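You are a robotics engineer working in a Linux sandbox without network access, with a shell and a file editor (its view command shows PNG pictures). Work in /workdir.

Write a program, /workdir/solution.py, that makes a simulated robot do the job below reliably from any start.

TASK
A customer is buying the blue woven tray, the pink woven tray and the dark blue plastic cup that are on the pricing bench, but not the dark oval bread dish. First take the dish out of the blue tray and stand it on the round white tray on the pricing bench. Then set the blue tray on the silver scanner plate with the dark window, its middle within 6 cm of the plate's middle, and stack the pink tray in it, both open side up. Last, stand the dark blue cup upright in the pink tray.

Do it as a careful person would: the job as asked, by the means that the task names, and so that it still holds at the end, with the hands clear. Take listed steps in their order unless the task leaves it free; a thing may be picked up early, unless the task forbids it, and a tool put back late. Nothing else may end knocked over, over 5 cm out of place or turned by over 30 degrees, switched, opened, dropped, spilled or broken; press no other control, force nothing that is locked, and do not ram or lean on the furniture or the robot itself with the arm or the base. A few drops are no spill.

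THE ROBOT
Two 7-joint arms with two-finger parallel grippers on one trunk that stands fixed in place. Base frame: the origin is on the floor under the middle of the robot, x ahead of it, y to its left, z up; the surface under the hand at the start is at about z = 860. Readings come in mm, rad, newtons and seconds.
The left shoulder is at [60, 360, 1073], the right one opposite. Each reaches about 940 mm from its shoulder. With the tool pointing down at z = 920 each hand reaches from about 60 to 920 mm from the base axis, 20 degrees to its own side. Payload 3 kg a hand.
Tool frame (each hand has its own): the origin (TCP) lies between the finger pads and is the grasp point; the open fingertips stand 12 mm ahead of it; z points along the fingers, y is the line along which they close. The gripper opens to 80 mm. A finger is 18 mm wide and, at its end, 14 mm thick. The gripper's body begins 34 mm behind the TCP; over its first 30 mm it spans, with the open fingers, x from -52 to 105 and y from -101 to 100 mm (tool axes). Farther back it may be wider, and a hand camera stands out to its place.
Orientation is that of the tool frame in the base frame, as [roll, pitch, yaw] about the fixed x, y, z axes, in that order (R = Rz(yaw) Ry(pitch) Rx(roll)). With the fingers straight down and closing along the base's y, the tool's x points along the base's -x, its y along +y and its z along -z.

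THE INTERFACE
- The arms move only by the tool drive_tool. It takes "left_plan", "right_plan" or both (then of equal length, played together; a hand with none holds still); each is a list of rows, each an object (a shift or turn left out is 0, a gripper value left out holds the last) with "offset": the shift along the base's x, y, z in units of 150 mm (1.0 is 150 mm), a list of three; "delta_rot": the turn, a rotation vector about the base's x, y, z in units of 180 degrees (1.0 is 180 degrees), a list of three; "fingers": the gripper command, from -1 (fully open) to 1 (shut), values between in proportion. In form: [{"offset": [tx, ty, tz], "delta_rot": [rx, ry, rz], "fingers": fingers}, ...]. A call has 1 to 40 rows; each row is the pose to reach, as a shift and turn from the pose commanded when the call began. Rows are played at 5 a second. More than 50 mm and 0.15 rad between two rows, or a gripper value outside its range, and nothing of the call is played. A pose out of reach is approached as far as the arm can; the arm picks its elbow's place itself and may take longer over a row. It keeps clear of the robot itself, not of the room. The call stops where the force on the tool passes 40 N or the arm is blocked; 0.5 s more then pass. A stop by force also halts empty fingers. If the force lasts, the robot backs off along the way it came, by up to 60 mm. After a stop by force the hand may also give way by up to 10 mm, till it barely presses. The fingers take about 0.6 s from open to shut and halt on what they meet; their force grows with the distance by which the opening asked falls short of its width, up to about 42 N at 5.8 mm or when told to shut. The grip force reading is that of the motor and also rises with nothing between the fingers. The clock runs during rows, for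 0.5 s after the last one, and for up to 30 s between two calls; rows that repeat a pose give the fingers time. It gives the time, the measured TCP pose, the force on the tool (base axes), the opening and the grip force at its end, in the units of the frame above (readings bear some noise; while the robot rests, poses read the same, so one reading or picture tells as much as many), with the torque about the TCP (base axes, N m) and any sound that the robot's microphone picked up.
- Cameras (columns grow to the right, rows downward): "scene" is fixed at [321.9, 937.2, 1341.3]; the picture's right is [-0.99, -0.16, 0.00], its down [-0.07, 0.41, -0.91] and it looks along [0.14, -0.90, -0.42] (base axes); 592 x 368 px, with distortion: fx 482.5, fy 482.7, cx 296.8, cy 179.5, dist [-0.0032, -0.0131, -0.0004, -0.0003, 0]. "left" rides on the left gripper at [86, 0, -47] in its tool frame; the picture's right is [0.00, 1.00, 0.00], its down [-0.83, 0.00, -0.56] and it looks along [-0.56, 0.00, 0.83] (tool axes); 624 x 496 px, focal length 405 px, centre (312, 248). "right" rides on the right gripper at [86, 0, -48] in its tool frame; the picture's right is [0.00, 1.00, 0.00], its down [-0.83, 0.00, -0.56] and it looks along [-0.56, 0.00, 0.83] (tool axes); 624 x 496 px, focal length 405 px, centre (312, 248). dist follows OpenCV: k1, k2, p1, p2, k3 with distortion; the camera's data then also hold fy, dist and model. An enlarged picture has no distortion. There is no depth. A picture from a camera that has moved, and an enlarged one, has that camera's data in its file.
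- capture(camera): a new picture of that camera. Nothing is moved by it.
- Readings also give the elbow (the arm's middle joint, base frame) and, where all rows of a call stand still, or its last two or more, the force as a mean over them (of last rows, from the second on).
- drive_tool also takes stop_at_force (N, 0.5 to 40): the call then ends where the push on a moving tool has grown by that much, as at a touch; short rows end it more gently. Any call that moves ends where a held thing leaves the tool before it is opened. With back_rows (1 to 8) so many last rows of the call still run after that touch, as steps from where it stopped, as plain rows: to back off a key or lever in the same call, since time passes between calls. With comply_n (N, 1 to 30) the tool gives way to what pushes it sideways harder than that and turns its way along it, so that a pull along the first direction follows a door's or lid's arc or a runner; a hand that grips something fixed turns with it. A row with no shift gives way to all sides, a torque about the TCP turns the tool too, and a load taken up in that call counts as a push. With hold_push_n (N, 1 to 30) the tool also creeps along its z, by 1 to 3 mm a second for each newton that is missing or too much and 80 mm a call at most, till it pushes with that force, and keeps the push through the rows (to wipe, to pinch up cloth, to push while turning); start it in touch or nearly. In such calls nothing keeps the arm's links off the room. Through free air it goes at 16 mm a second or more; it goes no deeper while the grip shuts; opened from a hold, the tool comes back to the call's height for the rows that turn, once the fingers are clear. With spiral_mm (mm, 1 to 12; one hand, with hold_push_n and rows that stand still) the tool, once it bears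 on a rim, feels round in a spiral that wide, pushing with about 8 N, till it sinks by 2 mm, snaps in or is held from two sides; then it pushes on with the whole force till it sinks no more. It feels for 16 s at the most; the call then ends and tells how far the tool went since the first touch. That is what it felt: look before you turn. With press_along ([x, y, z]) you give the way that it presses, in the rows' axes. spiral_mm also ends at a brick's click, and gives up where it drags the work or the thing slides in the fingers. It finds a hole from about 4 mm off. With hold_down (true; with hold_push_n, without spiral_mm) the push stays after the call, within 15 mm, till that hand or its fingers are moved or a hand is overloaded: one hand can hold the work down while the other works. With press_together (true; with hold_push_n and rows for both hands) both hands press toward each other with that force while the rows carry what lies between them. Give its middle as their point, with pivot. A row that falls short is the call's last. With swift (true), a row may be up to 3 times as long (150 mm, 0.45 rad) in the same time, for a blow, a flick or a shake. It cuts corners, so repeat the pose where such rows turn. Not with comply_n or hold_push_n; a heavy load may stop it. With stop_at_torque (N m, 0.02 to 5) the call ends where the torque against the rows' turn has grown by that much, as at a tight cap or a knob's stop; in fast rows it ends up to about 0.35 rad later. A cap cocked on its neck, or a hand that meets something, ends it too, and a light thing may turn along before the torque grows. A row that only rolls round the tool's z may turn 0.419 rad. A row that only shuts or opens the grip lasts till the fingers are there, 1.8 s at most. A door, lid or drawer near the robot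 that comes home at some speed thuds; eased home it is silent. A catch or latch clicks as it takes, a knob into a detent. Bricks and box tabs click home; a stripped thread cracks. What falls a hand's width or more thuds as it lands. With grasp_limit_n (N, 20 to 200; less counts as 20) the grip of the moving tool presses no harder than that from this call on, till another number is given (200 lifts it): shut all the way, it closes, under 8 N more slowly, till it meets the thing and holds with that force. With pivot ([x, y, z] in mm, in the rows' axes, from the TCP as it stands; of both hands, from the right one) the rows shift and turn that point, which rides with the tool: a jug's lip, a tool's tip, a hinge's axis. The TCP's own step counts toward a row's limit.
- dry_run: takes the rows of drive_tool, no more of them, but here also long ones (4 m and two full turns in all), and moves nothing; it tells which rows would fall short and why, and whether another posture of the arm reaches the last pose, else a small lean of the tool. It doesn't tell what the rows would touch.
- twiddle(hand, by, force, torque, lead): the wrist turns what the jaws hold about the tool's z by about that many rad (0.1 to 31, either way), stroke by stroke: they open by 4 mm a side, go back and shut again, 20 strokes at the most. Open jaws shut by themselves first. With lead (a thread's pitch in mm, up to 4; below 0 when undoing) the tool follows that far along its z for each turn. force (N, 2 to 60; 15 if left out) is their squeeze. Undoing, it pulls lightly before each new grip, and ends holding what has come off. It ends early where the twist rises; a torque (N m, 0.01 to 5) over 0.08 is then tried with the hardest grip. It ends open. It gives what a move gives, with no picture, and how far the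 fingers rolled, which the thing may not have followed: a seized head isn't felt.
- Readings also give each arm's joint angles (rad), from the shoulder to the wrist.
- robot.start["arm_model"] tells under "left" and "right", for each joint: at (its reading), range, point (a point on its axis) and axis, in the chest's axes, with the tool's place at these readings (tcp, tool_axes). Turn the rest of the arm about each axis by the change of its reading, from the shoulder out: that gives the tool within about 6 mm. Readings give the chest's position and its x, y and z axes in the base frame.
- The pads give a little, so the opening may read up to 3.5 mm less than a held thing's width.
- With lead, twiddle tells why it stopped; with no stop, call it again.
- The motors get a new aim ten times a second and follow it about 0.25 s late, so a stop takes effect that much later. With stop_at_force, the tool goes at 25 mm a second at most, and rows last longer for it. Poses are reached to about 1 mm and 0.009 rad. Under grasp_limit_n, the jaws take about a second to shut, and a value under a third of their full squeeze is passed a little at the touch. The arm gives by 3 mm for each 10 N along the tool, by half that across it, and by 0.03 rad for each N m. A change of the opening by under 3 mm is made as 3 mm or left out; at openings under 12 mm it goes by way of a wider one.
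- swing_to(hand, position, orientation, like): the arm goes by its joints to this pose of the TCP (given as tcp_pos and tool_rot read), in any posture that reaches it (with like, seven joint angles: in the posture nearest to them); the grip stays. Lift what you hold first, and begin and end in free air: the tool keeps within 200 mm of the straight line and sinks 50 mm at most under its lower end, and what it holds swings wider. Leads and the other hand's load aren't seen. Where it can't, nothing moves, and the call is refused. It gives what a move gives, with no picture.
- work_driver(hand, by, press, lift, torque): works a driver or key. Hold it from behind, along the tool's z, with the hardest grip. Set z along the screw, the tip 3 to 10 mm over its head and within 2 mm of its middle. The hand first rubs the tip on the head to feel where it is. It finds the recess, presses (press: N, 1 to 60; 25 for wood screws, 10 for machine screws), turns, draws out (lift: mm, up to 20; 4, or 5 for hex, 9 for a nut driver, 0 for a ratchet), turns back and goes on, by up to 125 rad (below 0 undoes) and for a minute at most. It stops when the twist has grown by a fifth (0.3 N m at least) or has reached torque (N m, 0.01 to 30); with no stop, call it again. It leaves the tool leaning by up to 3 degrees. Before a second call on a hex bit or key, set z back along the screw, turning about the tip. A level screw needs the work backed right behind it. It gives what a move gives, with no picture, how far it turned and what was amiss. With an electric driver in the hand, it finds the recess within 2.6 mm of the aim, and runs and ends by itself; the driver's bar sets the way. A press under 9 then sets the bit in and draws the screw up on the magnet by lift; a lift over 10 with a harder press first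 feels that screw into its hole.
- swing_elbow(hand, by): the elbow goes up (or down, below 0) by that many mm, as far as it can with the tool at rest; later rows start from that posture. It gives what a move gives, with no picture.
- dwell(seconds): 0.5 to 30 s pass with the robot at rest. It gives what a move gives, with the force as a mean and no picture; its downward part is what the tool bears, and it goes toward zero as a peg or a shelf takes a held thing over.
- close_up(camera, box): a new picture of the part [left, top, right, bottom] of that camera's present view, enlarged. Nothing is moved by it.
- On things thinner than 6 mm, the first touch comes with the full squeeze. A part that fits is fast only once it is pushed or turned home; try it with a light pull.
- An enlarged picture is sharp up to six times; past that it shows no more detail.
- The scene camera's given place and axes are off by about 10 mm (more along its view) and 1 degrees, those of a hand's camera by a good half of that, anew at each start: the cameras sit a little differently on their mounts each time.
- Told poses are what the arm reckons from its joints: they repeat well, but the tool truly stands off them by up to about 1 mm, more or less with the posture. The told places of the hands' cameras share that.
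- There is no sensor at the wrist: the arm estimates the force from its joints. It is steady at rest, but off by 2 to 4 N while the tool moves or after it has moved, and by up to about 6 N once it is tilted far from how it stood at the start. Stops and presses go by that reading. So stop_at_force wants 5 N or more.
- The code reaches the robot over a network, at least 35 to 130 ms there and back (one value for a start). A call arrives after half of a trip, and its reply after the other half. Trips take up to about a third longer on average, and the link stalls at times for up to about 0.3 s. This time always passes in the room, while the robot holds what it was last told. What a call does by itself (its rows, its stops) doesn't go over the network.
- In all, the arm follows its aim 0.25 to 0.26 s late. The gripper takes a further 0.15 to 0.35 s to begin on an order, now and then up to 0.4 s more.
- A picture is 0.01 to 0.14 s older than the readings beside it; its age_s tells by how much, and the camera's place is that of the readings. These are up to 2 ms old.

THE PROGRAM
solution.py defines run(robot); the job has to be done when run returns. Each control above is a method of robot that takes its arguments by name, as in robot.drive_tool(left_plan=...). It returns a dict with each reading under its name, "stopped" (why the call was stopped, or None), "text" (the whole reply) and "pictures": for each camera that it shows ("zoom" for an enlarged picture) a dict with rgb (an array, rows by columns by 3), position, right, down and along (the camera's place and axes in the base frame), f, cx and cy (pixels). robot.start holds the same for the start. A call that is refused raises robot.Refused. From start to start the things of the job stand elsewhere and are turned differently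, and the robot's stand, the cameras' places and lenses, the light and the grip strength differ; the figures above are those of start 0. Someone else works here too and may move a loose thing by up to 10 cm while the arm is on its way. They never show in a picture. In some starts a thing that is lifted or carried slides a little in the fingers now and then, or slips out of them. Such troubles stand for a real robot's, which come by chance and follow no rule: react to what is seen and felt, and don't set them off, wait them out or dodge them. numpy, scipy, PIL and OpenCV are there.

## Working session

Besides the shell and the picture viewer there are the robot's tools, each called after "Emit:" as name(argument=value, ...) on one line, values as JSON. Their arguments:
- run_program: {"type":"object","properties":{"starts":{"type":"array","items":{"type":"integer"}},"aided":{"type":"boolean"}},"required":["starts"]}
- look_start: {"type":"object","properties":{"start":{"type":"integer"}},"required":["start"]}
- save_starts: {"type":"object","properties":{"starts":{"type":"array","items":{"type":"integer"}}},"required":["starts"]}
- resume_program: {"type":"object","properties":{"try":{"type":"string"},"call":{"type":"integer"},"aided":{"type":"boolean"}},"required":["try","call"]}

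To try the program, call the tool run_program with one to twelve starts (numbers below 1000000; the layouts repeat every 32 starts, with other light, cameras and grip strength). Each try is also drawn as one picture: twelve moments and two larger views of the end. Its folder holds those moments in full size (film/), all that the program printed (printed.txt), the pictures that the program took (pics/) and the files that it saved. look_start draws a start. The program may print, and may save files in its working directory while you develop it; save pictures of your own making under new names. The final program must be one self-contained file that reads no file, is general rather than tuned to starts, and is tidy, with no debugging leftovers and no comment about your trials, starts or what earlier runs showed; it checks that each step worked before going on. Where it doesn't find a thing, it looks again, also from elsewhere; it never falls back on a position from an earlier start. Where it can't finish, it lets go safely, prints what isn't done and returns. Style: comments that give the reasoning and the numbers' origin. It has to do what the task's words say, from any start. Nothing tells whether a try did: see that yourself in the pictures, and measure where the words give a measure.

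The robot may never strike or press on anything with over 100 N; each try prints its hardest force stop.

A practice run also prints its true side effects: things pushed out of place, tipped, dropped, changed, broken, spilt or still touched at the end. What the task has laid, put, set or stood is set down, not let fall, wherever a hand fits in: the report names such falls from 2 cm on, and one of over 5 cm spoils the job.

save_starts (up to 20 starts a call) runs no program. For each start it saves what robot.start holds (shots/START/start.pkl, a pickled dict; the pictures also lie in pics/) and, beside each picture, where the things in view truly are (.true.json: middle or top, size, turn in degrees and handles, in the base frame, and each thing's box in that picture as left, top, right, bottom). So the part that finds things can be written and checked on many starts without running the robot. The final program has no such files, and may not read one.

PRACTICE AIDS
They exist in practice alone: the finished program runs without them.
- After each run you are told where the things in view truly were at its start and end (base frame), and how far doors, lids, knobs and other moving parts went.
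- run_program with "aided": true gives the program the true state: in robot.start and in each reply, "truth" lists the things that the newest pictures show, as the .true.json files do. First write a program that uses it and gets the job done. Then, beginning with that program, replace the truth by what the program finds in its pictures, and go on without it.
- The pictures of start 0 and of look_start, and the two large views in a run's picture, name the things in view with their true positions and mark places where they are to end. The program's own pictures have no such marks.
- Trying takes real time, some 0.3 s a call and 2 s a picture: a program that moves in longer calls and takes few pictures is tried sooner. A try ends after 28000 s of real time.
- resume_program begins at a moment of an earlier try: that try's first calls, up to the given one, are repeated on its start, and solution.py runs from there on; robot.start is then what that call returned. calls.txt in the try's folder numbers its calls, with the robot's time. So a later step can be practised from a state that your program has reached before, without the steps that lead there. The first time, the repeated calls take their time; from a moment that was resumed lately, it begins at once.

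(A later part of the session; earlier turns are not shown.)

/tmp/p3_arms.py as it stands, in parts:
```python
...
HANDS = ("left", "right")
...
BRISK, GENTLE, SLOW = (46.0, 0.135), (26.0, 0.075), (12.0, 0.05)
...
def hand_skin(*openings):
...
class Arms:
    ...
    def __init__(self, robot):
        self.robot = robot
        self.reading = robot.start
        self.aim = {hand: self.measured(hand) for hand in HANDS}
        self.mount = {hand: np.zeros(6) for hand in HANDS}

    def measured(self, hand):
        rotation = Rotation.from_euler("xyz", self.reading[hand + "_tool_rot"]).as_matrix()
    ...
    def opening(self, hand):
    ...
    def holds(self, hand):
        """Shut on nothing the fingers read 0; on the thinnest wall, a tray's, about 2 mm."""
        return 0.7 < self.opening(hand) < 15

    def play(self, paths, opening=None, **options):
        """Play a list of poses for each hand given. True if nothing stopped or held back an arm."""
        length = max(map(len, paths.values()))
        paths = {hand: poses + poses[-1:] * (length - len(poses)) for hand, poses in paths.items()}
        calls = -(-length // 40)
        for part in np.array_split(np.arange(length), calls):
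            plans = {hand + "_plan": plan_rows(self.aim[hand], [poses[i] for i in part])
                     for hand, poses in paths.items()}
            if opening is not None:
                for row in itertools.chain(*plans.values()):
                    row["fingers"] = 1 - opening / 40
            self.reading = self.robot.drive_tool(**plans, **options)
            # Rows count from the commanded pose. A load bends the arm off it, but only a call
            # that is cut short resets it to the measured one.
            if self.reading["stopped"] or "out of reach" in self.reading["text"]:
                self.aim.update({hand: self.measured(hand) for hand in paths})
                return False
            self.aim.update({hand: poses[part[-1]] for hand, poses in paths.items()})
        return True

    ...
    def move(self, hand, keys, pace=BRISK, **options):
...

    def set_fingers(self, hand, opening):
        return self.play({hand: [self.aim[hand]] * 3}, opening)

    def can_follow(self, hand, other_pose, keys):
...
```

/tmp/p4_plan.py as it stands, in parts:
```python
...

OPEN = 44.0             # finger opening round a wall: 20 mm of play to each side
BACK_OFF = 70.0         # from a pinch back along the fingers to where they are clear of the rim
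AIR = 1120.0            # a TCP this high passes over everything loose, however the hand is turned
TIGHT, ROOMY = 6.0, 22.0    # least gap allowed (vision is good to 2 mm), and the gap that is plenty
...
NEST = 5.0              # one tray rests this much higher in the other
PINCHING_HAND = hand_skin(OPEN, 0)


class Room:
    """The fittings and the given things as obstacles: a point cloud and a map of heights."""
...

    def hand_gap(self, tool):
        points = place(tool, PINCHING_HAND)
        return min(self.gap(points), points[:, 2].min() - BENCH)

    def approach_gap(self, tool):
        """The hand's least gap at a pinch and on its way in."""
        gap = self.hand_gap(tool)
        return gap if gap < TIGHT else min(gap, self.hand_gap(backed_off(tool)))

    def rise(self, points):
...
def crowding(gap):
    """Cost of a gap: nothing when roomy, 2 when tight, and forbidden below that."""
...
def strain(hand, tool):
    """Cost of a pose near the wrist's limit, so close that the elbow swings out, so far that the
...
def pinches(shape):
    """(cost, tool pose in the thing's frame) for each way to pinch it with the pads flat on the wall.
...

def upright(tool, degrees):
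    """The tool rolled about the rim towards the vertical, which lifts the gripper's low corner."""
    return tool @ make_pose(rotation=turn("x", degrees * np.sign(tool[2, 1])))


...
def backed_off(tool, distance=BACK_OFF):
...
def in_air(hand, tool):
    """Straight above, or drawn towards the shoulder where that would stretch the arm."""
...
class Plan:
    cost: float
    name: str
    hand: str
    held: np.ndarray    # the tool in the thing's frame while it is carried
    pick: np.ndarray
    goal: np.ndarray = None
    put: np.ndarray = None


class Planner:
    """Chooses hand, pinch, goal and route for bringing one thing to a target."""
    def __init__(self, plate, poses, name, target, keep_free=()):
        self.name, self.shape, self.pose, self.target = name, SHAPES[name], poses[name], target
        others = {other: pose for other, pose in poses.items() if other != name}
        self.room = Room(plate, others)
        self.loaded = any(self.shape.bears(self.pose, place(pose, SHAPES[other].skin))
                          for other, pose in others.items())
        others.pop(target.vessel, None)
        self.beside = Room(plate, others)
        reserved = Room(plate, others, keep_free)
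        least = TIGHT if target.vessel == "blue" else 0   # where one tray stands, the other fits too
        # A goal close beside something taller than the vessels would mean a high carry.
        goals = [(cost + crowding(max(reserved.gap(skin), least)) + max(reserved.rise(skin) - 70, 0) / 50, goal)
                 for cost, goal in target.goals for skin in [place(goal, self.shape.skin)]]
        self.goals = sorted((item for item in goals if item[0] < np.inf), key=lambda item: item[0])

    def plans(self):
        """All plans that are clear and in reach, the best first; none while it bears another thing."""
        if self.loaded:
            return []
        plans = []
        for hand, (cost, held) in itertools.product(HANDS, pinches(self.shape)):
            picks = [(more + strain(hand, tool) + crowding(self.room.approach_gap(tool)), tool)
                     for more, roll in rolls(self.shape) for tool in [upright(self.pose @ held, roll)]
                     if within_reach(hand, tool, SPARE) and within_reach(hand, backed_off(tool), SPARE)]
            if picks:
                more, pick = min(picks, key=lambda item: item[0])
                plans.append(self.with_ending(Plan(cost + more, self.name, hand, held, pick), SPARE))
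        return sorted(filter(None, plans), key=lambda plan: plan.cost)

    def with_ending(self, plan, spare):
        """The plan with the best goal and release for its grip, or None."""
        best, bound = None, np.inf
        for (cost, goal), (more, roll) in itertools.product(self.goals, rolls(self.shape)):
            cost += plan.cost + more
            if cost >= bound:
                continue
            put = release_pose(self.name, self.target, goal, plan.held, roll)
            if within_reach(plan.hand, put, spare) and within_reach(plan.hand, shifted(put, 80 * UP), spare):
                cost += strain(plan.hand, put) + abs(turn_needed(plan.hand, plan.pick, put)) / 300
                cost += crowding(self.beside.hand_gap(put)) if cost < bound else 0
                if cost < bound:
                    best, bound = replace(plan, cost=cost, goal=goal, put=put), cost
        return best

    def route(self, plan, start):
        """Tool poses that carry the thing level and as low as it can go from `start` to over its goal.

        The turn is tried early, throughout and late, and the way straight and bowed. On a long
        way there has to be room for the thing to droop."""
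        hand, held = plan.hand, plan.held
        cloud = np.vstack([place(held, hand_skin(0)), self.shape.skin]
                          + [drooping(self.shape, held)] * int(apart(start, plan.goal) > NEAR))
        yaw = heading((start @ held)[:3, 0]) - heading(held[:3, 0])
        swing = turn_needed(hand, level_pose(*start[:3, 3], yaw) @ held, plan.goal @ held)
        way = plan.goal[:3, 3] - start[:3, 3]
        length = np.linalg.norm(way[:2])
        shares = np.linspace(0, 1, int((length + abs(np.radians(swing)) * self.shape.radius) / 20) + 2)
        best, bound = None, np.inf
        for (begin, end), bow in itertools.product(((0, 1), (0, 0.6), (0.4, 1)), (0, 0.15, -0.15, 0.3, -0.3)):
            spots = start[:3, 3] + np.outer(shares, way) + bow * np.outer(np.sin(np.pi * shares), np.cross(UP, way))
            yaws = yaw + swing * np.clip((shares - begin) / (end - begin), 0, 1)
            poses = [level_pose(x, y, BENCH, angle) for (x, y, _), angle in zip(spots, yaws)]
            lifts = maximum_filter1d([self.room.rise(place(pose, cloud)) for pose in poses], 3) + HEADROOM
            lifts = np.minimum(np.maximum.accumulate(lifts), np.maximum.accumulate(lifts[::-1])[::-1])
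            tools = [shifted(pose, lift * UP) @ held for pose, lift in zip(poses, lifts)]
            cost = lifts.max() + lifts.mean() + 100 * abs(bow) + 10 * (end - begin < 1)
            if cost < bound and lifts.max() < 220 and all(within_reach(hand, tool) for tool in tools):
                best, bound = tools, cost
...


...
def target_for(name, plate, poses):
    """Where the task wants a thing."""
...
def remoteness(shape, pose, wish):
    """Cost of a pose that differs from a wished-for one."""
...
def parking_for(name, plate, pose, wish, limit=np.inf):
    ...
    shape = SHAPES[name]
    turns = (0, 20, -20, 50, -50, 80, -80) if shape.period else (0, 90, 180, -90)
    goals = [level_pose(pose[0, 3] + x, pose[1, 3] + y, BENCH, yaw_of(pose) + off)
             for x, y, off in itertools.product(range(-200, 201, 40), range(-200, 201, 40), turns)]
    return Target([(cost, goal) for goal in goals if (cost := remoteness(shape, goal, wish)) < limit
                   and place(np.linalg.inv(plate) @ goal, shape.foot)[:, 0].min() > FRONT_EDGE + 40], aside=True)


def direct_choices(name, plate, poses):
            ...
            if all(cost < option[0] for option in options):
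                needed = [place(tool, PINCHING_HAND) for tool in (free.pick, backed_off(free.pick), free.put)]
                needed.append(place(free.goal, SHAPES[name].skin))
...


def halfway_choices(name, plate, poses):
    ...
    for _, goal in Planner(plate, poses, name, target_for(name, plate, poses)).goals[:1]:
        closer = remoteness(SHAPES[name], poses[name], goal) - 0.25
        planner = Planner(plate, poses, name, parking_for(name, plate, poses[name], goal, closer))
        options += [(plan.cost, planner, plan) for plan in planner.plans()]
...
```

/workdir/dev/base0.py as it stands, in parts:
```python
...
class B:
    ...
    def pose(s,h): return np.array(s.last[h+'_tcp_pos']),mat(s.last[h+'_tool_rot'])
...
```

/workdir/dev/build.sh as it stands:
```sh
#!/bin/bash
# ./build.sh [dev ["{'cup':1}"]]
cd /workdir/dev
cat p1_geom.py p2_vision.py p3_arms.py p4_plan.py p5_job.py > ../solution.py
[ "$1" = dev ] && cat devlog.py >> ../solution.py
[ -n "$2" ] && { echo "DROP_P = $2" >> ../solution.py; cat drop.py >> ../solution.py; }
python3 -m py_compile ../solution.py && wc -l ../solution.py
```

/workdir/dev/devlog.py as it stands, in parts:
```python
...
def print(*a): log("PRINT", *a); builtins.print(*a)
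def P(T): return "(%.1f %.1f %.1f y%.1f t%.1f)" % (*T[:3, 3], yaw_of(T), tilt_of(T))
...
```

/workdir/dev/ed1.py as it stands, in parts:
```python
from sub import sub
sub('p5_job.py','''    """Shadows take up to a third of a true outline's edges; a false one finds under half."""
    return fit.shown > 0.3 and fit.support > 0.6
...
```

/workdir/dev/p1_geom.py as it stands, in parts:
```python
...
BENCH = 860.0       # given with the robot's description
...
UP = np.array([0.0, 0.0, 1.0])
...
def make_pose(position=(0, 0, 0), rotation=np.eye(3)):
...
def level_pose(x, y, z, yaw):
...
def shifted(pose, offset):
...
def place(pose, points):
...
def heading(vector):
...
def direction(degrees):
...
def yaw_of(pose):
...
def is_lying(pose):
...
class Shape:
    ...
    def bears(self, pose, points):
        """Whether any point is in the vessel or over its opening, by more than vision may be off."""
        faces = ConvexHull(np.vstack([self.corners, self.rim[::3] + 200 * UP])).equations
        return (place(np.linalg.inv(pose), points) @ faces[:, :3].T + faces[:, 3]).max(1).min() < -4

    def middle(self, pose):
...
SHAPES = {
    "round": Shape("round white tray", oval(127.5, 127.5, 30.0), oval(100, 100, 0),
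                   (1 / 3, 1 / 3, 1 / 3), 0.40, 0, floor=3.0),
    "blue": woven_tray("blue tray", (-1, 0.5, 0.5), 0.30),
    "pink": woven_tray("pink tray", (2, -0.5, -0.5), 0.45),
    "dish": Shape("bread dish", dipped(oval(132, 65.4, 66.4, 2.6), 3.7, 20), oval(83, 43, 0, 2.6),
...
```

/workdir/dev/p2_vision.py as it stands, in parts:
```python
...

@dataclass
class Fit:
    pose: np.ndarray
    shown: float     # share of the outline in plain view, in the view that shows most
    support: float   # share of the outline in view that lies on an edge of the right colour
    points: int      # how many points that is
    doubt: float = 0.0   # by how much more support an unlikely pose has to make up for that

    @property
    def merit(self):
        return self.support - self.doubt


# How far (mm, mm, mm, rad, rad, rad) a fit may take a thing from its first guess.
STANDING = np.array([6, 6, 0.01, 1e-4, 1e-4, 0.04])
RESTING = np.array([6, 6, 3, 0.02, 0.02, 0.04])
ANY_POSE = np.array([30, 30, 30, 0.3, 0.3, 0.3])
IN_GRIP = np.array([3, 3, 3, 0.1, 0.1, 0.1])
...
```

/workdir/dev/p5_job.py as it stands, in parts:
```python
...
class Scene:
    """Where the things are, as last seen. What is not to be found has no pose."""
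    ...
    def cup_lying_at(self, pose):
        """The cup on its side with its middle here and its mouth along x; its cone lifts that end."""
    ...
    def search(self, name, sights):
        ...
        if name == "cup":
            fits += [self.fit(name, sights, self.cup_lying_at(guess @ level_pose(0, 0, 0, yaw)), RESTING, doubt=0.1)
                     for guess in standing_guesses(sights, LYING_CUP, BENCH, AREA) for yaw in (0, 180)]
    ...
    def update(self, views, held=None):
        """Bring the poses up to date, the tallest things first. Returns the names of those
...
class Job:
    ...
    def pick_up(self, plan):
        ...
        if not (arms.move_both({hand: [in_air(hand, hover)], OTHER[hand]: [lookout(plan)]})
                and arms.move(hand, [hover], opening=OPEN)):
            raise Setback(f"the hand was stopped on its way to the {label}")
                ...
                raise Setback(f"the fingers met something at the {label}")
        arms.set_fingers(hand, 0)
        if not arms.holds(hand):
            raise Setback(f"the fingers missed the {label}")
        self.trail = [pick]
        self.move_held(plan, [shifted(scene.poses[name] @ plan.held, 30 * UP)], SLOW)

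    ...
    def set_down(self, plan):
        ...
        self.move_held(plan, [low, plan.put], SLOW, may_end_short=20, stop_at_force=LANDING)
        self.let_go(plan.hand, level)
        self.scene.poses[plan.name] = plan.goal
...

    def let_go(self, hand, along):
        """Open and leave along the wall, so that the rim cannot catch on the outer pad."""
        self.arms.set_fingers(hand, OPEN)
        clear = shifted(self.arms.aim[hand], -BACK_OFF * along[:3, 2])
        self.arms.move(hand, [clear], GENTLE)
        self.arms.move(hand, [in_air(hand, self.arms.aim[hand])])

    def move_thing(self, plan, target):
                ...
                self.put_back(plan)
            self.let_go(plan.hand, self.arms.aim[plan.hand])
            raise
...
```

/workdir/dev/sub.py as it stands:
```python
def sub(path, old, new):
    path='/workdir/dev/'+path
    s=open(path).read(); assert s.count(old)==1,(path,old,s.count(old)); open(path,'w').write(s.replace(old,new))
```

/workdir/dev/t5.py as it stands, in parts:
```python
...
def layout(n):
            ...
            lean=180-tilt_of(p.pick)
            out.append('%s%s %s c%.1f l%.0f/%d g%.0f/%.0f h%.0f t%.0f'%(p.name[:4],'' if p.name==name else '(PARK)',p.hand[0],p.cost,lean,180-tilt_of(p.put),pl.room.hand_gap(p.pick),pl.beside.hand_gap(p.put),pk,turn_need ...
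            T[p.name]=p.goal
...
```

View /workdir/view/a.png

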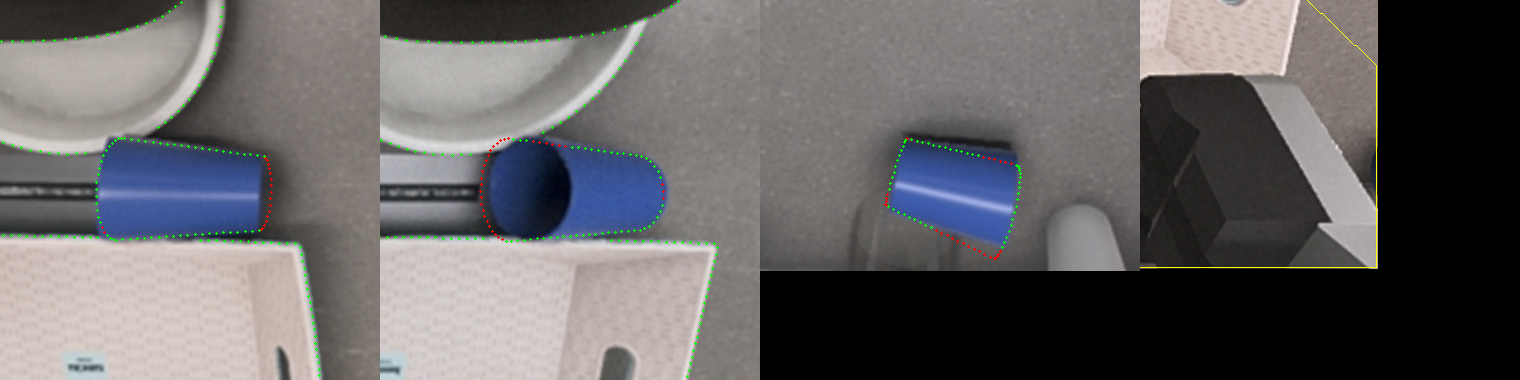

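```bash
cd /workdir/dev; python3 - <<'E'
from sub import sub
sub('p2_vision.py','ANY_POSE = np','FALLEN = np.array([10, 10, 5, 0.2, 0.2, 0.2])\nANY_POSE = np')
sub('p5_job.py','yaw)), RESTING, doubt=0.1)','yaw)), FALLEN, doubt=0.1)')
# arms
sub('p3_arms.py','''        self.mount = {hand: np.zeros(6) for hand in HANDS}
''','''        self.mount = {hand: np.zeros(6) for hand in HANDS}
        self.shut = {hand: False for hand in HANDS}
''')
sub('p3_arms.py','return 0.7 < self.opening(hand) < 15','return self.shut[hand] and self.opening(hand) > 0.7')
sub('p3_arms.py','''                    row["fingers"] = 1 - opening / 40
''','''                    row["fingers"] = 1 - opening / 40
                self.shut.update(dict.fromkeys(paths, opening == 0))
''')
sub('p3_arms.py','''    def set_fingers(self, hand, opening):
        return self.play({hand: [self.aim[hand]] * 3}, opening)
''','''    def set_fingers(self, hand, opening, **options):
        return self.play({hand: [self.aim[hand]] * 3}, opening, **options)
''')
# planning
sub('p4_plan.py','''OPEN = 44.0             # finger opening round a wall: 20 mm of play to each side
''','')
sub('p4_plan.py','''PINCHING_HAND = hand_skin(OPEN, 0)
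''','''

@dataclass
class Grip:
    opening: float      # on the way in and out
    holding: float      # what the fingers shut to
    force: float        # N at most
    lift: float         # straight up, before the thing is turned or carried

    def __post_init__(self):
        self.skin = hand_skin(self.opening, self.holding)


PINCH = Grip(44, 0, 200, 30)    # on a wall, with 20 mm of play to each side; the full squeeze
CLASP = Grip(80, 70, 20, 100)   # round the fallen cup: lightly, and high enough to swing it upright
''')
sub('p4_plan.py','''    def hand_gap(self, tool):
        points = place(tool, PINCHING_HAND)''','''    def hand_gap(self, grip, tool):
        points = place(tool, grip.skin)''')
sub('p4_plan.py','''    def approach_gap(self, tool):
        """The hand's least gap at a pinch and on its way in."""
        gap = self.hand_gap(tool)
        return gap if gap < TIGHT else min(gap, self.hand_gap(backed_off(tool)))
''','''    def approach_gap(self, grip, tool):
        """The hand's least gap at a grip and on its way in."""
        gap = self.hand_gap(grip, tool)
        return gap if gap < TIGHT else min(gap, self.hand_gap(grip, backed_off(tool)))
''')
sub('p4_plan.py','''def upright(tool, degrees):''','''def clasps(shape, pose):
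    """The same for the cup on its side, taken from above round its body, 13 mm from the mouth.

    The more the hand leans towards the mouth now, the less it leans once the cup stands. With the
    TCP 8 mm over the cup's axis, the gripper's body clears the rim."""
    top = direction(heading(pose[2, :3]))
    for lean, side in itertools.product((5, 15, 25, 35, 45), (1, -1)):
        z, y = -(top * np.cos(np.radians(lean)) + UP * np.sin(np.radians(lean))), side * np.cross(UP, top)
        yield (45 - lean) / 20, make_pose((shape.height - 13) * UP - 8 * z, np.c_[np.cross(y, z), y, z])


def upright(tool, degrees):''')
sub('p4_plan.py','''    held: np.ndarray    # the tool in''','''    grip: Grip
    held: np.ndarray    # the tool in''')
sub('p4_plan.py','''        plans = []
        for hand, (cost, held) in itertools.product(HANDS, pinches(self.shape)):
            picks = [(more + strain(hand, tool) + crowding(self.room.approach_gap(tool)), tool)
''','''        fallen = self.name == "cup" and is_lying(self.pose)
        grip, ways = (CLASP, clasps(self.shape, self.pose)) if fallen else (PINCH, pinches(self.shape))
        plans = []
        for hand, (cost, held) in itertools.product(HANDS, ways):
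            picks = [(more + strain(hand, tool) + crowding(self.room.approach_gap(grip, tool)), tool)
''')
sub('p4_plan.py','Plan(cost + more, self.name, hand, held, pick)','Plan(cost + more, self.name, hand, grip, held, pick)')
sub('p4_plan.py','crowding(self.beside.hand_gap(put))','crowding(self.beside.hand_gap(plan.grip, put))')
sub('p4_plan.py','''        self.beside = Room(plate, others)
''','''        # The finger that lets go of a tray or the dish is meant to come close to the vessel's rim.
        self.beside = self.room if name == "cup" else Room(plate, others)
''')
sub('p4_plan.py','place(held, hand_skin(0))','place(held, hand_skin(plan.grip.holding))')
sub('p4_plan.py','place(tool, PINCHING_HAND) for tool','place(tool, free.grip.skin) for tool')
sub('p4_plan.py','''        closer = remoteness(SHAPES[name], poses[name], goal) - 0.25
''','''        closer = np.inf if is_lying(poses[name]) else remoteness(SHAPES[name], poses[name], goal) - 0.25
''')
# job
sub('p5_job.py','arms.move(hand, [hover], opening=OPEN)','arms.move(hand, [hover], opening=plan.grip.opening)')
sub('p5_job.py','arms.set_fingers(hand, 0)\n','arms.set_fingers(hand, 0, grasp_limit_n=plan.grip.force)\n')
sub('p5_job.py','plan.held, 30 * UP)','plan.held, plan.grip.lift * UP)')
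sub('p5_job.py','self.let_go(plan.hand, level)','self.let_go(plan, level)')
sub('p5_job.py','self.let_go(plan.hand, self.arms.aim[plan.hand])','self.let_go(plan, self.arms.aim[plan.hand])')
sub('p5_job.py','''    def let_go(self, hand, along):
        """Open and leave along the wall, so that the rim cannot catch on the outer pad."""
        self.arms.set_fingers(hand, OPEN)
        clear = shifted(self.arms.aim[hand], -BACK_OFF * along[:3, 2])
        self.arms.move(hand, [clear], GENTLE)
        self.arms.move(hand, [in_air(hand, self.arms.aim[hand])])
''','''    def let_go(self, plan, along):
        """Open and leave along the wall, so that the rim cannot catch on the outer pad."""
        arms, hand = self.arms, plan.hand
        arms.set_fingers(hand, plan.grip.opening)
        arms.move(hand, [shifted(arms.aim[hand], -BACK_OFF * along[:3, 2])], GENTLE)
        arms.move(hand, [in_air(hand, arms.aim[hand])])
''')
sub('t5.py','pl.room.hand_gap(p.pick),pl.beside.hand_gap(p.put)','pl.room.hand_gap(p.grip,p.pick),pl.beside.hand_gap(p.grip,p.put)')
E
python3 t20.py cup 018_start101:205 018_start104:243
cat > t21.py <<'E'
# lying-cup planning statistics
__name__='x'
exec(open('/workdir/dev/t5.py').read())
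rng=np.random.default_rng(int(sys.argv[1]))
for k in range(int(sys.argv[2])):
    T=layout(int(rng.integers(32)))
    if len(T)<6: continue
    plate=T.pop('plate'); T['dish']=target_for('dish',plate,T).goals[0][1]
    T['blue']=Planner(plate,T,'blue',target_for('blue',plate,T)).plans()[0].goal; T['pink']=T['blue']@level_pose(0,0,5,0)
    sc=Scene(plate); sc.poses=T; inside=k%2
    at=T['pink']@level_pose(rng.uniform(-90,90),rng.uniform(-55,55),0,rng.uniform(0,360)) if inside else level_pose(rng.uniform(350,800),rng.uniform(200,500),0,rng.uniform(0,360))
    T['cup']=sc.cup_lying_at(at); t=time.time(); msg='NONE'
    for ch in (direct_choices,halfway_choices):
        O=sorted(ch('cup',plate,T),key=lambda o:o[0])
        o=next((o for o in O if o[1].route(o[2],T['cup'])),None)
        if o: p=o[2]; msg='%s %d %s c%.1f pick %s put %s'%(ch.__name__[:4],len(O),p.hand,p.cost,P(p.pick),P(p.put)); break
    print('in ' if inside else 'out',P(T['cup']),msg,'%.0fs'%(time.time()-t))
E
python3 t21.py 0 20
```

```text
208 set() 0.7s
(639.7 14.0 889.9 y-76.7 t84.8) [637.38 -35.77 894.45] 1.0 0.7125 0.1
[([633.0, -35.0, 903.0], 70), ([633.0, -35.0, 903.0], 70)]
246 set() 0.7s
(926.9 243.5 887.2 y67.9 t86.4) [937.08 292.38 890.32] 1.0 0.9875 0.1
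[([931.0, 293.0, 893.0], 85), ([931.0, 293.0, 893.0], 85)]
out (421.7 207.1 887.5 y5.9 t84.5) dire 7 left c2.1 pick (512.4 216.6 902.0 y-174.1 t140.5) put (736.6 -160.5 961.2 y127.0 t135.0) 3s
in  (683.5 -54.4 898.5 y-51.6 t84.5) NONE 1s
out (574.5 526.3 887.5 y-66.3 t84.5) dire 6 left c1.7 pick (611.2 442.8 902.0 y113.7 t140.5) put (801.6 -95.5 961.2 y127.0 t135.0) 2s
in  (664.5 -183.9 898.5 y95.1 t84.5) dire 5 right c4.3 pick (656.6 -95.4 914.3 y95.1 t159.9) put (709.1 -57.2 958.9 y83.0 t115.0) 3s
out (477.4 471.8 887.5 y-165.1 t84.5) dire 1 left c6.5 pick (392.9 449.3 903.7 y-165.1 t170.5) put (793.1 -3.0 957.6 y-83.0 t105.0) 2s
in  (716.8 -136.7 898.5 y93.2 t84.5) NONE 1s
out (689.2 427.3 887.5 y-138.5 t84.5) dire 6 left c1.7 pick (620.9 366.8 902.0 y41.5 t140.5) put (681.5 -74.5 961.2 y75.0 t135.0) 2s
in  (684.3 -170.6 898.5 y83.1 t84.5) NONE 1s
out (681.0 374.4 887.5 y140.0 t84.5) dire 4 left c2.7 pick (612.0 432.3 902.8 y140.0 t150.5) put (669.3 -153.3 960.1 y30.0 t125.0) 1s
in  (727.7 -166.3 898.5 y-80.9 t84.5) NONE 1s
out (522.9 487.0 887.5 y-23.7 t84.5) dire 6 left c2.4 pick (605.3 450.7 902.8 y156.3 t150.5) put (671.7 -144.3 960.1 y120.0 t125.0) 2s
in  (827.1 -103.8 898.5 y-154.1 t84.5) NONE 1s
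out (463.5 349.3 887.5 y-39.5 t84.5) NONE 1s
in  (702.2 5.2 898.5 y-52.8 t84.5) NONE 1s
out (668.5 306.8 887.5 y-44.5 t84.5) dire 2 left c4.6 pick (731.9 244.7 903.3 y135.5 t159.9) put (675.0 -142.7 958.9 y90.0 t115.0) 1s
in  (803.5 -158.8 898.5 y144.1 t84.5) NONE 1s
out (661.0 253.1 887.5 y18.7 t84.5) dire 3 left c3.2 pick (745.1 281.6 903.3 y18.7 t160.5) put (708.0 -168.9 958.9 y7.0 t115.0) 2s
in  (729.8 24.3 898.5 y-57.3 t84.5) NONE 1s
out (468.8 354.1 887.5 y71.8 t84.5) dire 6 left c2.1 pick (497.3 440.7 902.0 y-108.2 t140.5) put (721.6 -80.5 961.2 y127.0 t135.0) 2s
in  (840.6 40.2 898.5 y128.0 t84.5) NONE 1s
```

```bash
cd /workdir/dev; python3 - <<'E'
from sub import sub
sub('p4_plan.py','''    turns = (0, 20, -20, 50, -50, 80, -80) if shape.period else (0, 90, 180, -90)
    goals = [level_pose(pose[0, 3] + x, pose[1, 3] + y, BENCH, yaw_of(pose) + off)
             for x, y, off in itertools.product(range(-200, 201, 40), range(-200, 201, 40), turns)]
''','''    turns = (0, 20, -20, 50, -50, 80, -80) if shape.period else range(0, 360, 60)
    shifts = np.arange(-5, 6) * (80 if is_lying(pose) else 40)   # a hand that is nearly level needs room
    goals = [level_pose(pose[0, 3] + x, pose[1, 3] + y, BENCH, yaw_of(pose) + off)
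             for x, y, off in itertools.product(shifts, shifts, turns)]
''')
sub('t21.py',"msg='NONE'","msg='NONE'; pl=Planner(plate,T,'cup',target_for('cup',plate,T)); msg+=str([int(pl.room.approach_gap(CLASP,T['cup']@h)) for _,h in clasps(pl.shape,T['cup'])])+str(place(np.linalg.inv(T['pink']),place(T['cup'],87*UP)).round())")
E
python3 t21.py 0 20 | grep -v "^out.*dire"
```

```text
in  (683.5 -54.4 898.5 y-51.6 t84.5) NONE[20, 22, 22, 22, 22, 22, 22, 22, 5, 22][28. 23. 40.] 1s
in  (664.5 -183.9 898.5 y95.1 t84.5) dire 5 right c4.3 pick (656.6 -95.4 914.3 y95.1 t159.9) put (709.1 -57.2 958.9 y83.0 t115.0) 3s
in  (716.8 -136.7 898.5 y93.2 t84.5) NONE[22, 22, 22, 22, 22, 22, 22, 21, 5, 15][-0. -2. 40.] 1s
in  (684.3 -170.6 898.5 y83.1 t84.5) NONE[18, 18, 14, 11, 7, 3, 1, 1, 2, 1][15. 50. 40.] 1s
in  (727.7 -166.3 898.5 y-80.9 t84.5) NONE[22, 22, 9, 22, 0, 17, 1, 7, 1, 1][-102.   19.   40.] 1s
in  (827.1 -103.8 898.5 y-154.1 t84.5) NONE[21, 22, 3, 11, 1, 1, 0, 1, 1, 0][-42.  41.  40.] 1s
out (463.5 349.3 887.5 y-39.5 t84.5) NONE[22, 22, 22, 22, 22, 22, 20, 22, 1, 11][320. 220.  29.] 1s
in  (702.2 5.2 898.5 y-52.8 t84.5) NONE[21, 21, 14, 12, 7, 2, 2, 1, 0, 0][-17.  32.  40.] 1s
in  (803.5 -158.8 898.5 y144.1 t84.5) NONE[22, 22, 21, 22, 11, 14, 4, 7, 1, 1][-58.  12.  40.] 1s
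in  (729.8 24.3 898.5 y-57.3 t84.5) NONE[22, 22, 22, 22, 22, 22, 22, 22, 5, 9][ 14. -13.  40.] 1s
in  (840.6 40.2 898.5 y128.0 t84.5) NONE[21, 21, 8, 18, 1, 7, 0, 2, 1, 0][108.   8.  40.] 1s
```

```bash
cd /workdir/dev; python3 - <<'E'
from sub import sub
sub('p1_geom.py','''        """Whether any point is in the vessel or over its opening, by more than vision may be off."""
        faces = ConvexHull(np.vstack([self.corners, self.rim[::3] + 200 * UP])).equations
        return (place(np.linalg.inv(pose), points) @ faces[:, :3].T + faces[:, 3]).max(1).min() < -4
''','''        """Whether any point is in the vessel or straight over it, by more than vision may be off."""
        corners = place(pose, self.corners)
        faces = ConvexHull(np.vstack([corners, corners + 200 * UP])).equations
        return (points @ faces[:, :3].T + faces[:, 3]).max(1).min() < -4
''')
E
python3 t21.py 0 20 | grep -v "^out.*dire"
```

```text
in  (683.5 -54.4 898.5 y-51.6 t84.5) dire 6 right c1.8 pick (739.5 -125.0 913.8 y128.4 t150.5) put (756.7 -144.3 960.1 y120.0 t125.0) 2s
in  (664.5 -183.9 898.5 y95.1 t84.5) dire 5 right c4.3 pick (656.6 -95.4 914.3 y95.1 t159.9) put (709.1 -57.2 958.9 y83.0 t115.0) 3s
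in  (716.8 -136.7 898.5 y93.2 t84.5) dire 9 right c3.1 pick (711.9 -48.1 914.3 y-86.8 t160.5) put (709.1 -57.2 958.9 y-97.0 t115.0) 3s
in  (684.3 -170.6 898.5 y83.1 t84.5) dire 5 right c4.9 pick (695.0 -82.4 914.3 y-96.9 t159.9) put (745.0 -107.3 958.9 y-90.0 t115.0) 3s
in  (727.7 -166.3 898.5 y-80.9 t84.5) dire 3 right c3.6 pick (742.0 -255.2 913.8 y99.1 t150.5) put (756.7 -144.3 960.1 y120.0 t125.0) 2s
in  (827.1 -103.8 898.5 y-154.1 t84.5) NONE[21, 22, 3, 11, 1, 1, 0, 1, 1, 0][-42.  41.  40.] 3s
in  (702.2 5.2 898.5 y-52.8 t84.5) dire 4 right c3.4 pick (755.9 -65.5 914.3 y-52.8 t159.9) put (745.5 -76.2 958.9 y-53.0 t115.0) 3s
in  (803.5 -158.8 898.5 y144.1 t84.5) NONE[22, 22, 21, 22, 11, 14, 4, 7, 1, 1][-58.  12.  40.] 5s
in  (729.8 24.3 898.5 y-57.3 t84.5) dire 3 right c3.8 pick (777.8 -50.5 914.3 y-57.3 t159.9) put (757.7 -35.0 958.9 y-0.0 t115.0) 2s
in  (840.6 40.2 898.5 y128.0 t84.5) NONE[21, 21, 8, 18, 1, 7, 0, 2, 1, 0][108.   8.  40.] 2s
```

```bash
cd /workdir/dev; sed -i 's/^DROPS = .*/DROPS = {n: _rnd.uniform(.45, .99) if n == "cup" else _rnd.random() ** 1.5 for n in STEPS if _rnd.random() < DROP_P.get(n, 0)}/' drop.py; ./build.sh dev "dict(cup=1)"
```

```text
1506 ../solution.py
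```

Emit:
run_program(starts=[112,113,114,115,116,117], aided=true)

```text
start 112: the program ran to its end; ended at 232 s after 178 calls; force stops 0; side effects: none; picture: runs/020_start112/film.png
truly, at the start (base frame, mm): bread dish middle [550.0, -360.0, 898.0], turned 0.0 degrees; round tray middle [400.0, -50.0, 876.0], turned -90.0 degrees; woven tray middle [550.0, -360.0, 891.0], turned -90.0 degrees; scanner plate top [710.0, -50.0, 862.0], turned -90.0 degrees; woven tray middle [695.0, 464.0, 891.0], turned 23.0 degrees; plastic cup middle [361.0, 335.0, 910.0], turned 135.0 degrees; new tray top [695.0, 464.0, 864.0], turned 23.0 degrees; print key middle [863.0, -378.0, 949.0], slid to -0.0 (shut 0.0, open 3.0)
truly, at the end (base frame, mm): bread dish middle [383.0, -49.0, 897.0], turned 90.0 degrees; round tray middle [400.0, -50.0, 876.0], turned -90.0 degrees; woven tray middle [713.0, -49.0, 894.0], turned 0.0 degrees; scanner plate top [710.0, -50.0, 862.0], turned -90.0 degrees; woven tray middle [713.0, -48.0, 898.0], turned 0.0 degrees; plastic cup middle [713.0, -47.0, 921.0], turned 139.0 degrees; new tray top [713.0, -48.0, 871.0], turned 0.0 degrees
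truly, parts that move: print key slides from 0 (shut) to 3 (open) mm: -0 at the start, -0 to -0 on the way, -0 at the end; barcode scanner trigger turns from 0 (shut) to 12 (open) degrees: -0 at the start, -0 to -0 on the way, -0 at the end; price checker switch turns from -12 (shut) to 12 (open) degrees: 12 at the start, 12 to 12 on the way, 12 at the end; printer lid turns from 0 (shut) to 95 (open) degrees: -0 at the start, -0 to -0 on the way, -0 at the end; clear key slides from 0 (shut) to 3 (open) mm: -0 at the start, -0 to -0 on the way, -0 at the end
Setback: the dark blue cup is no longer where it was.
FORCED DROP cup 22 29 (633.7 65.7 971.5 y0.0 t0.0)
Setback: the dark blue cup slipped out of the fingers.
All done.

start 113: the program ran to its end; ended at 233 s after 169 calls; force stops 0; side effects: none; picture: runs/020_start113/film.png
truly, at the start (base frame, mm): bread dish middle [600.0, -360.0, 898.0], turned 0.0 degrees; round tray middle [440.0, 34.0, 876.0], turned 87.0 degrees; woven tray middle [600.0, -360.0, 891.0], turned -90.0 degrees; scanner plate top [760.0, -50.0, 862.0], turned -90.0 degrees; woven tray middle [709.0, 428.0, 891.0], turned 158.0 degrees; plastic cup middle [443.0, 375.0, 910.0], turned 81.0 degrees; new tray top [709.0, 428.0, 864.0], turned 158.0 degrees; print key middle [913.0, -378.0, 949.0], slid to -0.0 (shut 0.0, open 3.0)
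truly, at the end (base frame, mm): bread dish middle [430.0, 34.0, 897.0], turned 90.0 degrees; round tray middle [440.0, 34.0, 876.0], turned 87.0 degrees; woven tray middle [775.0, -49.0, 894.0], turned -165.0 degrees; scanner plate top [760.0, -50.0, 862.0], turned -90.0 degrees; woven tray middle [775.0, -49.0, 898.0], turned -165.0 degrees; plastic cup middle [774.0, -48.0, 921.0], turned 121.0 degrees; new tray top [775.0, -49.0, 871.0], turned -165.0 degrees
truly, parts that move: print key slides from 0 (shut) to 3 (open) mm: -0 at the start, -0 to -0 on the way, -0 at the end; barcode scanner trigger turns from 0 (shut) to 12 (open) degrees: -0 at the start, -0 to -0 on the way, -0 at the end; price checker switch turns from -12 (shut) to 12 (open) degrees: 12 at the start, 12 to 12 on the way, 12 at the end; printer lid turns from 0 (shut) to 95 (open) degrees: -0 at the start, -0 to -0 on the way, -0 at the end; clear key slides from 0 (shut) to 3 (open) mm: -0 at the start, -0 to -0 on the way, -0 at the end; top label chest drawer slides from 0 (shut) to 655 (open) mm: 0 at the start, 0 to 0 on the way, 0 at the end; second label chest drawer slides from 0 (shut) to 655 (open) mm: 0 at the start, 0 to 0 on the way, 0 at the end; third label chest drawer slides from 0 (shut) to 655 (open) mm: 0 at the start, 0 to 0 on the way, 0 at the end
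FORCED DROP cup 27 29 (726.2 -24.7 914.5 y13.7 t0.0)
Setback: the dark blue cup slipped out of the fingers.
All done.

start 114: the program ran to its end; ended at 208 s after 158 calls; force stops 0; side effects: cup tipped; cup was dropped, not set down; plastic cup was let fall 12 cm into its place; picture: runs/020_start114/film.png
truly, at the start (base frame, mm): bread dish middle [650.0, -310.0, 898.0], turned 0.0 degrees; round tray middle [467.0, 1.0, 876.0], turned -15.0 degrees; woven tray middle [650.0, -310.0, 891.0], turned -90.0 degrees; scanner plate top [810.0, 0.0, 862.0], turned -90.0 degrees; woven tray middle [785.0, 448.0, 891.0], turned -69.0 degrees; plastic cup middle [452.0, 370.0, 910.0], turned -116.0 degrees; new tray top [785.0, 448.0, 864.0], turned -69.0 degrees
truly, at the end (base frame, mm): bread dish middle [461.0, 2.0, 897.0], turned 90.0 degrees; round tray middle [467.0, 1.0, 876.0], turned -15.0 degrees; woven tray middle [797.0, -1.0, 894.0], turned 0.0 degrees; scanner plate top [810.0, 0.0, 862.0], turned -90.0 degrees; woven tray middle [797.0, -1.0, 898.0], turned 0.0 degrees; plastic cup middle [785.0, 72.0, 904.0], turned -99.0 degrees; new tray top [797.0, -1.0, 871.0], turned 0.0 degrees
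truly, parts that move: barcode scanner trigger turns from 0 (shut) to 12 (open) degrees: -0 at the start, -0 to -0 on the way, -0 at the end; price checker switch turns from -12 (shut) to 12 (open) degrees: 12 at the start, 12 to 12 on the way, 12 at the end; print key slides from 0 (shut) to 3 (open) mm: -0 at the start, -0 to -0 on the way, -0 at the end; printer lid turns from 0 (shut) to 95 (open) degrees: -0 at the start, -0 to -0 on the way, -0 at the end; clear key slides from 0 (shut) to 3 (open) mm: -0 at the start, -0 to -0 on the way, -0 at the end; left stock cupboard door turns from 0 (shut) to 108 (open) degrees: 0 at the start, 0 to 0 on the way, 0 at the end; top label chest drawer slides from 0 (shut) to 655 (open) mm: 0 at the start, 0 to 0 on the way, 0 at the end; second label chest drawer slides from 0 (shut) to 655 (open) mm: 0 at the start, 0 to 0 on the way, 0 at the end
FORCED DROP cup 19 26 (681.4 103.2 971.5 y0.2 t0.0)
Setback: the dark blue cup slipped out of the fingers.
Setback: no clear grip on the dark blue cup is in reach.
Setback: no clear grip on the dark blue cup is in reach.
Setback: no clear grip on the dark blue cup is in reach.
Not done: stand the cup in the pink tray.

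start 115: the program ran to its end; ended at 260 s after 182 calls; force stops 0; side effects: none; picture: runs/020_start115/film.png
truly, at the start (base frame, mm): bread dish middle [550.0, -410.0, 898.0], turned 0.0 degrees; round tray middle [407.0, -117.0, 876.0], turned 95.0 degrees; woven tray middle [550.0, -410.0, 891.0], turned -90.0 degrees; scanner plate top [710.0, -100.0, 862.0], turned -90.0 degrees; woven tray middle [603.0, 447.0, 891.0], turned -145.0 degrees; plastic cup middle [294.0, 151.0, 910.0], turned -170.0 degrees; new tray top [603.0, 447.0, 864.0], turned -145.0 degrees; barcode scanner trigger middle [956.0, 75.0, 985.0], turned to -0.0 degrees (shut 0.0, open 12.0); barcode scanner middle [990.0, 75.0, 956.0], turned -90.0 degrees; lid middle [1005.0, 250.0, 1027.0], turned -80.0 degrees
truly, at the end (base frame, mm): bread dish middle [388.0, -116.0, 897.0], turned 90.0 degrees; round tray middle [407.0, -117.0, 876.0], turned 95.0 degrees; woven tray middle [726.0, -85.0, 894.0], turned -173.0 degrees; scanner plate top [710.0, -100.0, 862.0], turned -90.0 degrees; woven tray middle [726.0, -85.0, 898.0], turned -173.0 degrees; plastic cup middle [726.0, -82.0, 921.0], turned 46.0 degrees; new tray top [726.0, -85.0, 871.0], turned -173.0 degrees
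truly, parts that move: barcode scanner trigger turns from 0 (shut) to 12 (open) degrees: -0 at the start, -0 to -0 on the way, -0 at the end; price checker switch turns from -12 (shut) to 12 (open) degrees: 12 at the start, 12 to 12 on the way, 12 at the end; clear key slides from 0 (shut) to 3 (open) mm: -0 at the start, -0 to -0 on the way, -0 at the end; print key slides from 0 (shut) to 3 (open) mm: -0 at the start, -0 to -0 on the way, -0 at the end; printer lid turns from 0 (shut) to 95 (open) degrees: -0 at the start, -0 to -0 on the way, -0 at the end
Setback: the dark blue cup is no longer where it was.
FORCED DROP cup 14 24 (572.7 46.5 971.6 y3.9 t0.0)
Setback: the dark blue cup slipped out of the fingers.
All done.

start 116: the program ran to its end; ended at 209 s after 162 calls; force stops 0; side effects: cup tipped; picture: runs/020_start116/film.png
truly, at the start (base frame, mm): bread dish middle [600.0, -460.0, 898.0], turned 0.0 degrees; round tray middle [429.0, -158.0, 876.0], turned 92.0 degrees; woven tray middle [600.0, -460.0, 891.0], turned -90.0 degrees; scanner plate top [760.0, -150.0, 862.0], turned -90.0 degrees; woven tray middle [674.0, 374.0, 891.0], turned -147.0 degrees; plastic cup middle [419.0, 75.0, 910.0], turned -177.0 degrees; new tray top [674.0, 374.0, 864.0], turned -147.0 degrees
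truly, at the end (base frame, mm): bread dish middle [419.0, -157.0, 897.0], turned 90.0 degrees; round tray middle [429.0, -158.0, 876.0], turned 92.0 degrees; woven tray middle [762.0, -151.0, 894.0], turned 0.0 degrees; scanner plate top [760.0, -150.0, 862.0], turned -90.0 degrees; woven tray middle [763.0, -151.0, 899.0], turned -180.0 degrees; plastic cup middle [582.0, 47.0, 892.0], turned -105.0 degrees; new tray top [763.0, -151.0, 872.0], turned -180.0 degrees
truly, parts that move: barcode scanner trigger turns from 0 (shut) to 12 (open) degrees: -0 at the start, -0 to -0 on the way, -0 at the end; price checker switch turns from -12 (shut) to 12 (open) degrees: 12 at the start, 12 to 12 on the way, 12 at the end; print key slides from 0 (shut) to 3 (open) mm: -0 at the start, -0 to -0 on the way, -0 at the end; printer lid turns from 0 (shut) to 95 (open) degrees: -0 at the start, -0 to -0 on the way, -0 at the end; clear key slides from 0 (shut) to 3 (open) mm: -0 at the start, -0 to -0 on the way, -0 at the end
Setback: the dark blue cup is no longer where it was.
FORCED DROP cup 18 26 (628.9 -66.4 971.5 y-0.0 t0.0)
Setback: the dark blue cup slipped out of the fingers.
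Setback: no clear grip on the dark blue cup is in reach.
Setback: no clear grip on the dark blue cup is in reach.
Setback: no clear grip on the dark blue cup is in reach.
Not done: stand the cup in the pink tray.

start 117: the program ran to its end; ended at 223 s after 171 calls; force stops 0; side effects: none; picture: runs/020_start117/film.png
truly, at the start (base frame, mm): bread dish middle [600.0, -460.0, 898.0], turned 0.0 degrees; round tray middle [429.0, -148.0, 876.0], turned 180.0 degrees; woven tray middle [600.0, -460.0, 891.0], turned -90.0 degrees; scanner plate top [760.0, -150.0, 862.0], turned -90.0 degrees; woven tray middle [626.0, 337.0, 891.0], turned -98.0 degrees; plastic cup middle [563.0, 71.0, 910.0], turned 98.0 degrees; new tray top [626.0, 337.0, 864.0], turned -98.0 degrees
truly, at the end (base frame, mm): bread dish middle [419.0, -147.0, 897.0], turned 90.0 degrees; round tray middle [429.0, -148.0, 876.0], turned 180.0 degrees; woven tray middle [768.0, -152.0, 894.0], turned 1.0 degrees; scanner plate top [760.0, -150.0, 862.0], turned -90.0 degrees; woven tray middle [768.0, -152.0, 898.0], turned 1.0 degrees; plastic cup middle [767.0, -152.0, 921.0], turned 100.0 degrees; new tray top [768.0, -152.0, 871.0], turned 1.0 degrees
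truly, parts that move: barcode scanner trigger turns from 0 (shut) to 12 (open) degrees: -0 at the start, -0 to -0 on the way, -0 at the end; print key slides from 0 (shut) to 3 (open) mm: -0 at the start, -0 to -0 on the way, -0 at the end; printer lid turns from 0 (shut) to 95 (open) degrees: -0 at the start, -0 to -0 on the way, -0 at the end; left stock cupboard door turns from 0 (shut) to 108 (open) degrees: 0 at the start, 0 to 0 on the way, 0 at the end; clear key slides from 0 (shut) to 3 (open) mm: -0 at the start, -0 to -0 on the way, -0 at the end; price checker switch turns from -12 (shut) to 12 (open) degrees: 12 at the start, 12 to 12 on the way, 12 at the end; top label chest drawer slides from 0 (shut) to 655 (open) mm: 0 at the start, 0 to 0 on the way, 0 at the end; second label chest drawer slides from 0 (shut) to 655 (open) mm: 0 at the start, 0 to 0 on the way, 0 at the end
FORCED DROP cup 14 17 (726.9 -109.6 914.6 y0.4 t0.0)
Setback: the dark blue cup slipped out of the fingers.
All done.
```

```bash
cd /workdir/dev; for s in 112 113 114 115 116 117; do echo == $s; sed -n '/FORCED DROP/,$p' ../runs/020_start$s/out.txt | grep -E "PLAN|true.*cup|see#|grip|dry" | sed -E 's/(round|pink|dish|blue) [^|]*\|//g' | cut -c1-200 | head -7; done; python3 t19.py 020_start114 200 cup;  python3 t19.py 020_start116 200 cup
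```

```text
== 112
 see#153    cup 704,22,871 y0 t0 [0.53 0.91]
    true tray 713,-48,866 y90 t0 | cup 703,23,871 y140 t0
PLAN cup right c1.3 pick (687.0 -6.4 945.0 y-29.8 t174.5) goal (711.1 -47.8 871.0 y-0.0 t0.0) put (694.5 -76.6 943.0 y-30.0 t174.5) 
 see#158    cup 703,22,871 y0 t0 [0.89 0.92]
 see#161    cup 703,22,871 y0 t0 [0.86 0.91]
 grip cup d [ 0.4 -1.   0.1] [ 0.3 -0.5  0.1] centre [702.8  20.9 950.5] y0.3 t0.6 sup 0.92
 see#166   dish 383,-49,863 y90 t0 [1.00 0.87]
== 113
 see#144    cup 730,-16,871 y-0 t0 [1.00 0.99]
    true cup 729,-16,871 y137 t0
PLAN cup right c1.4 pick (735.2 -48.7 945.0 y9.8 t174.5) goal (774.1 -48.0 871.0 y-15.1 t0.0) put (771.2 -81.1 943.0 y-5.1 t174.5) 
 see#149    cup 730,-17,871 y-0 t0 [0.89 0.93]
 see#152    cup 730,-17,871 y-0 t0 [0.88 1.00]
 grip cup d [ 0.1 -0.8 -0.5] [ 0.1 -0.6  0.1] centre [729.6 -17.9 950. ] y-0.1 t0.8 sup 1.00
 see#157   dish 430,33,863 y90 t0 [0.81 0.95]
== 114
 see#149    cup 785,73,899 y76 t85 [0.78 1.00]
    true cup 785,72,852 y-99 t85
PRINT Setback: no clear grip on the dark blue cup is in reach.
 see#152    cup 786,73,899 y76 t85 [0.75 1.00]
PRINT Setback: no clear grip on the dark blue cup is in reach.
 see#155    cup 786,73,899 y76 t85 [0.75 1.00]
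PRINT Setback: no clear grip on the dark blue cup is in reach.
== 115
 see#152    cup 474,209,885 y66 t84 [1.00 1.00]
    true  cup 473,210,841 y70 t85
PLAN cup right c2.2 pick (435.2 225.1 900.4 y-22.7 t141.2) goal (724.6 -84.9 871.0 y6.9 t0.0) put (726.6 -90.2 961.2 y-68.5 t135.0) 
 see#157    cup 473,209,886 y65 t84 [0.99 0.94]
 see#160    cup 472,210,889 y66 t85 [0.86 1.00]
 grip cup d [ 0.4 -0.7 -0.4] [ 0.2 -0.9  0.3] centre [471.8 209.4 993.6] y66.7 t85.7 sup 1.00
 see#165   dish 388,-118,863 y90 t0 [0.66 0.91]
== 116
 see#153    cup 583,48,889 y54 t85 [1.00 0.96]
    true tray 763,-151,866 y-90 t0 | cup 582,47,845 y-105 t85
PRINT Setback: no clear grip on the dark blue cup is in reach.
 see#156    cup 583,48,889 y53 t85 [1.00 0.97]
PRINT Setback: no clear grip on the dark blue cup is in reach.
 see#159    cup 583,48,890 y53 t85 [1.00 0.98]
PRINT Setback: no clear grip on the dark blue cup is in reach.
== 117
 see#147    cup 726,-110,871 y-0 t0 [0.86 0.99]
    true cup 727,-111,871 y102 t0
PLAN cup right c1.3 pick (700.9 -131.7 945.0 y-50.1 t174.5) goal (766.0 -150.8 871.0 y0.7 t0.0) put (740.7 -172.5 943.0 y-49.3 t174.5) 
 see#152    cup 727,-111,871 y-0 t0 [0.90 0.87]
 see#155    cup 727,-111,871 y-0 t0 [0.88 0.95]
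 grip cup d [-0.2 -1.1  0.1] [ 0.2 -0.7  0.1] centre [ 725.6 -112.8  950.2] y-0.1 t0.6 sup 1.00
 see#160   dish 418,-146,863 y90 t0 [1.00 0.86]
{'cup': '(737.1 82.6 899.2 y76.3 t84.7)', 'dish': '(461.8 1.9 863.0 y89.9 t0.0)', 'pink': '(796.1 0.4 867.0 y90.1 t0.0)', 'blue': '(796.8 -0.2 862.0 y90.0 t0.0)', 'round': '(467.6 1.6 860.0 y0.0 t0.0)'}
loaded False goals 300
dish False
pink False
blue False
round False
0 0
{'cup': '(622.9 19.0 889.5 y53.3 t84.8)', 'dish': '(419.4 -155.3 863.0 y89.7 t0.0)', 'pink': '(761.4 -150.2 867.0 y89.9 t0.0)', 'blue': '(761.7 -149.8 862.0 y90.1 t0.0)', 'round': '(429.6 -156.9 860.0 y-0.0 t0.0)'}
loaded True goals 300
dish False
pink True
blue True
round False
right 1.7 (549.0 72.6 903.5 y-35.9 t140.2) (762.2 -155.8 961.2 y-82.2 t135.0) True
right 2.2 (550.0 71.9 904.3 y-35.9 t150.2) (762.3 -156.7 960.1 y-82.2 t125.0) True
right 2.2 (550.0 71.9 904.3 y144.1 t150.2) (762.3 -156.7 960.1 y97.8 t125.0) True
left 2.4 (549.0 72.6 903.5 y-35.9 t140.2) (758.0 -145.8 961.2 y127.8 t135.0) False
left 2.8 (550.0 71.9 904.3 y144.1 t150.2) (754.9 -151.1 960.1 y7.8 t125.0) False
left 2.8 (550.0 71.9 904.3 y-35.9 t150.2) (760.5 -143.7 960.1 y97.8 t125.0) False
0 0
```

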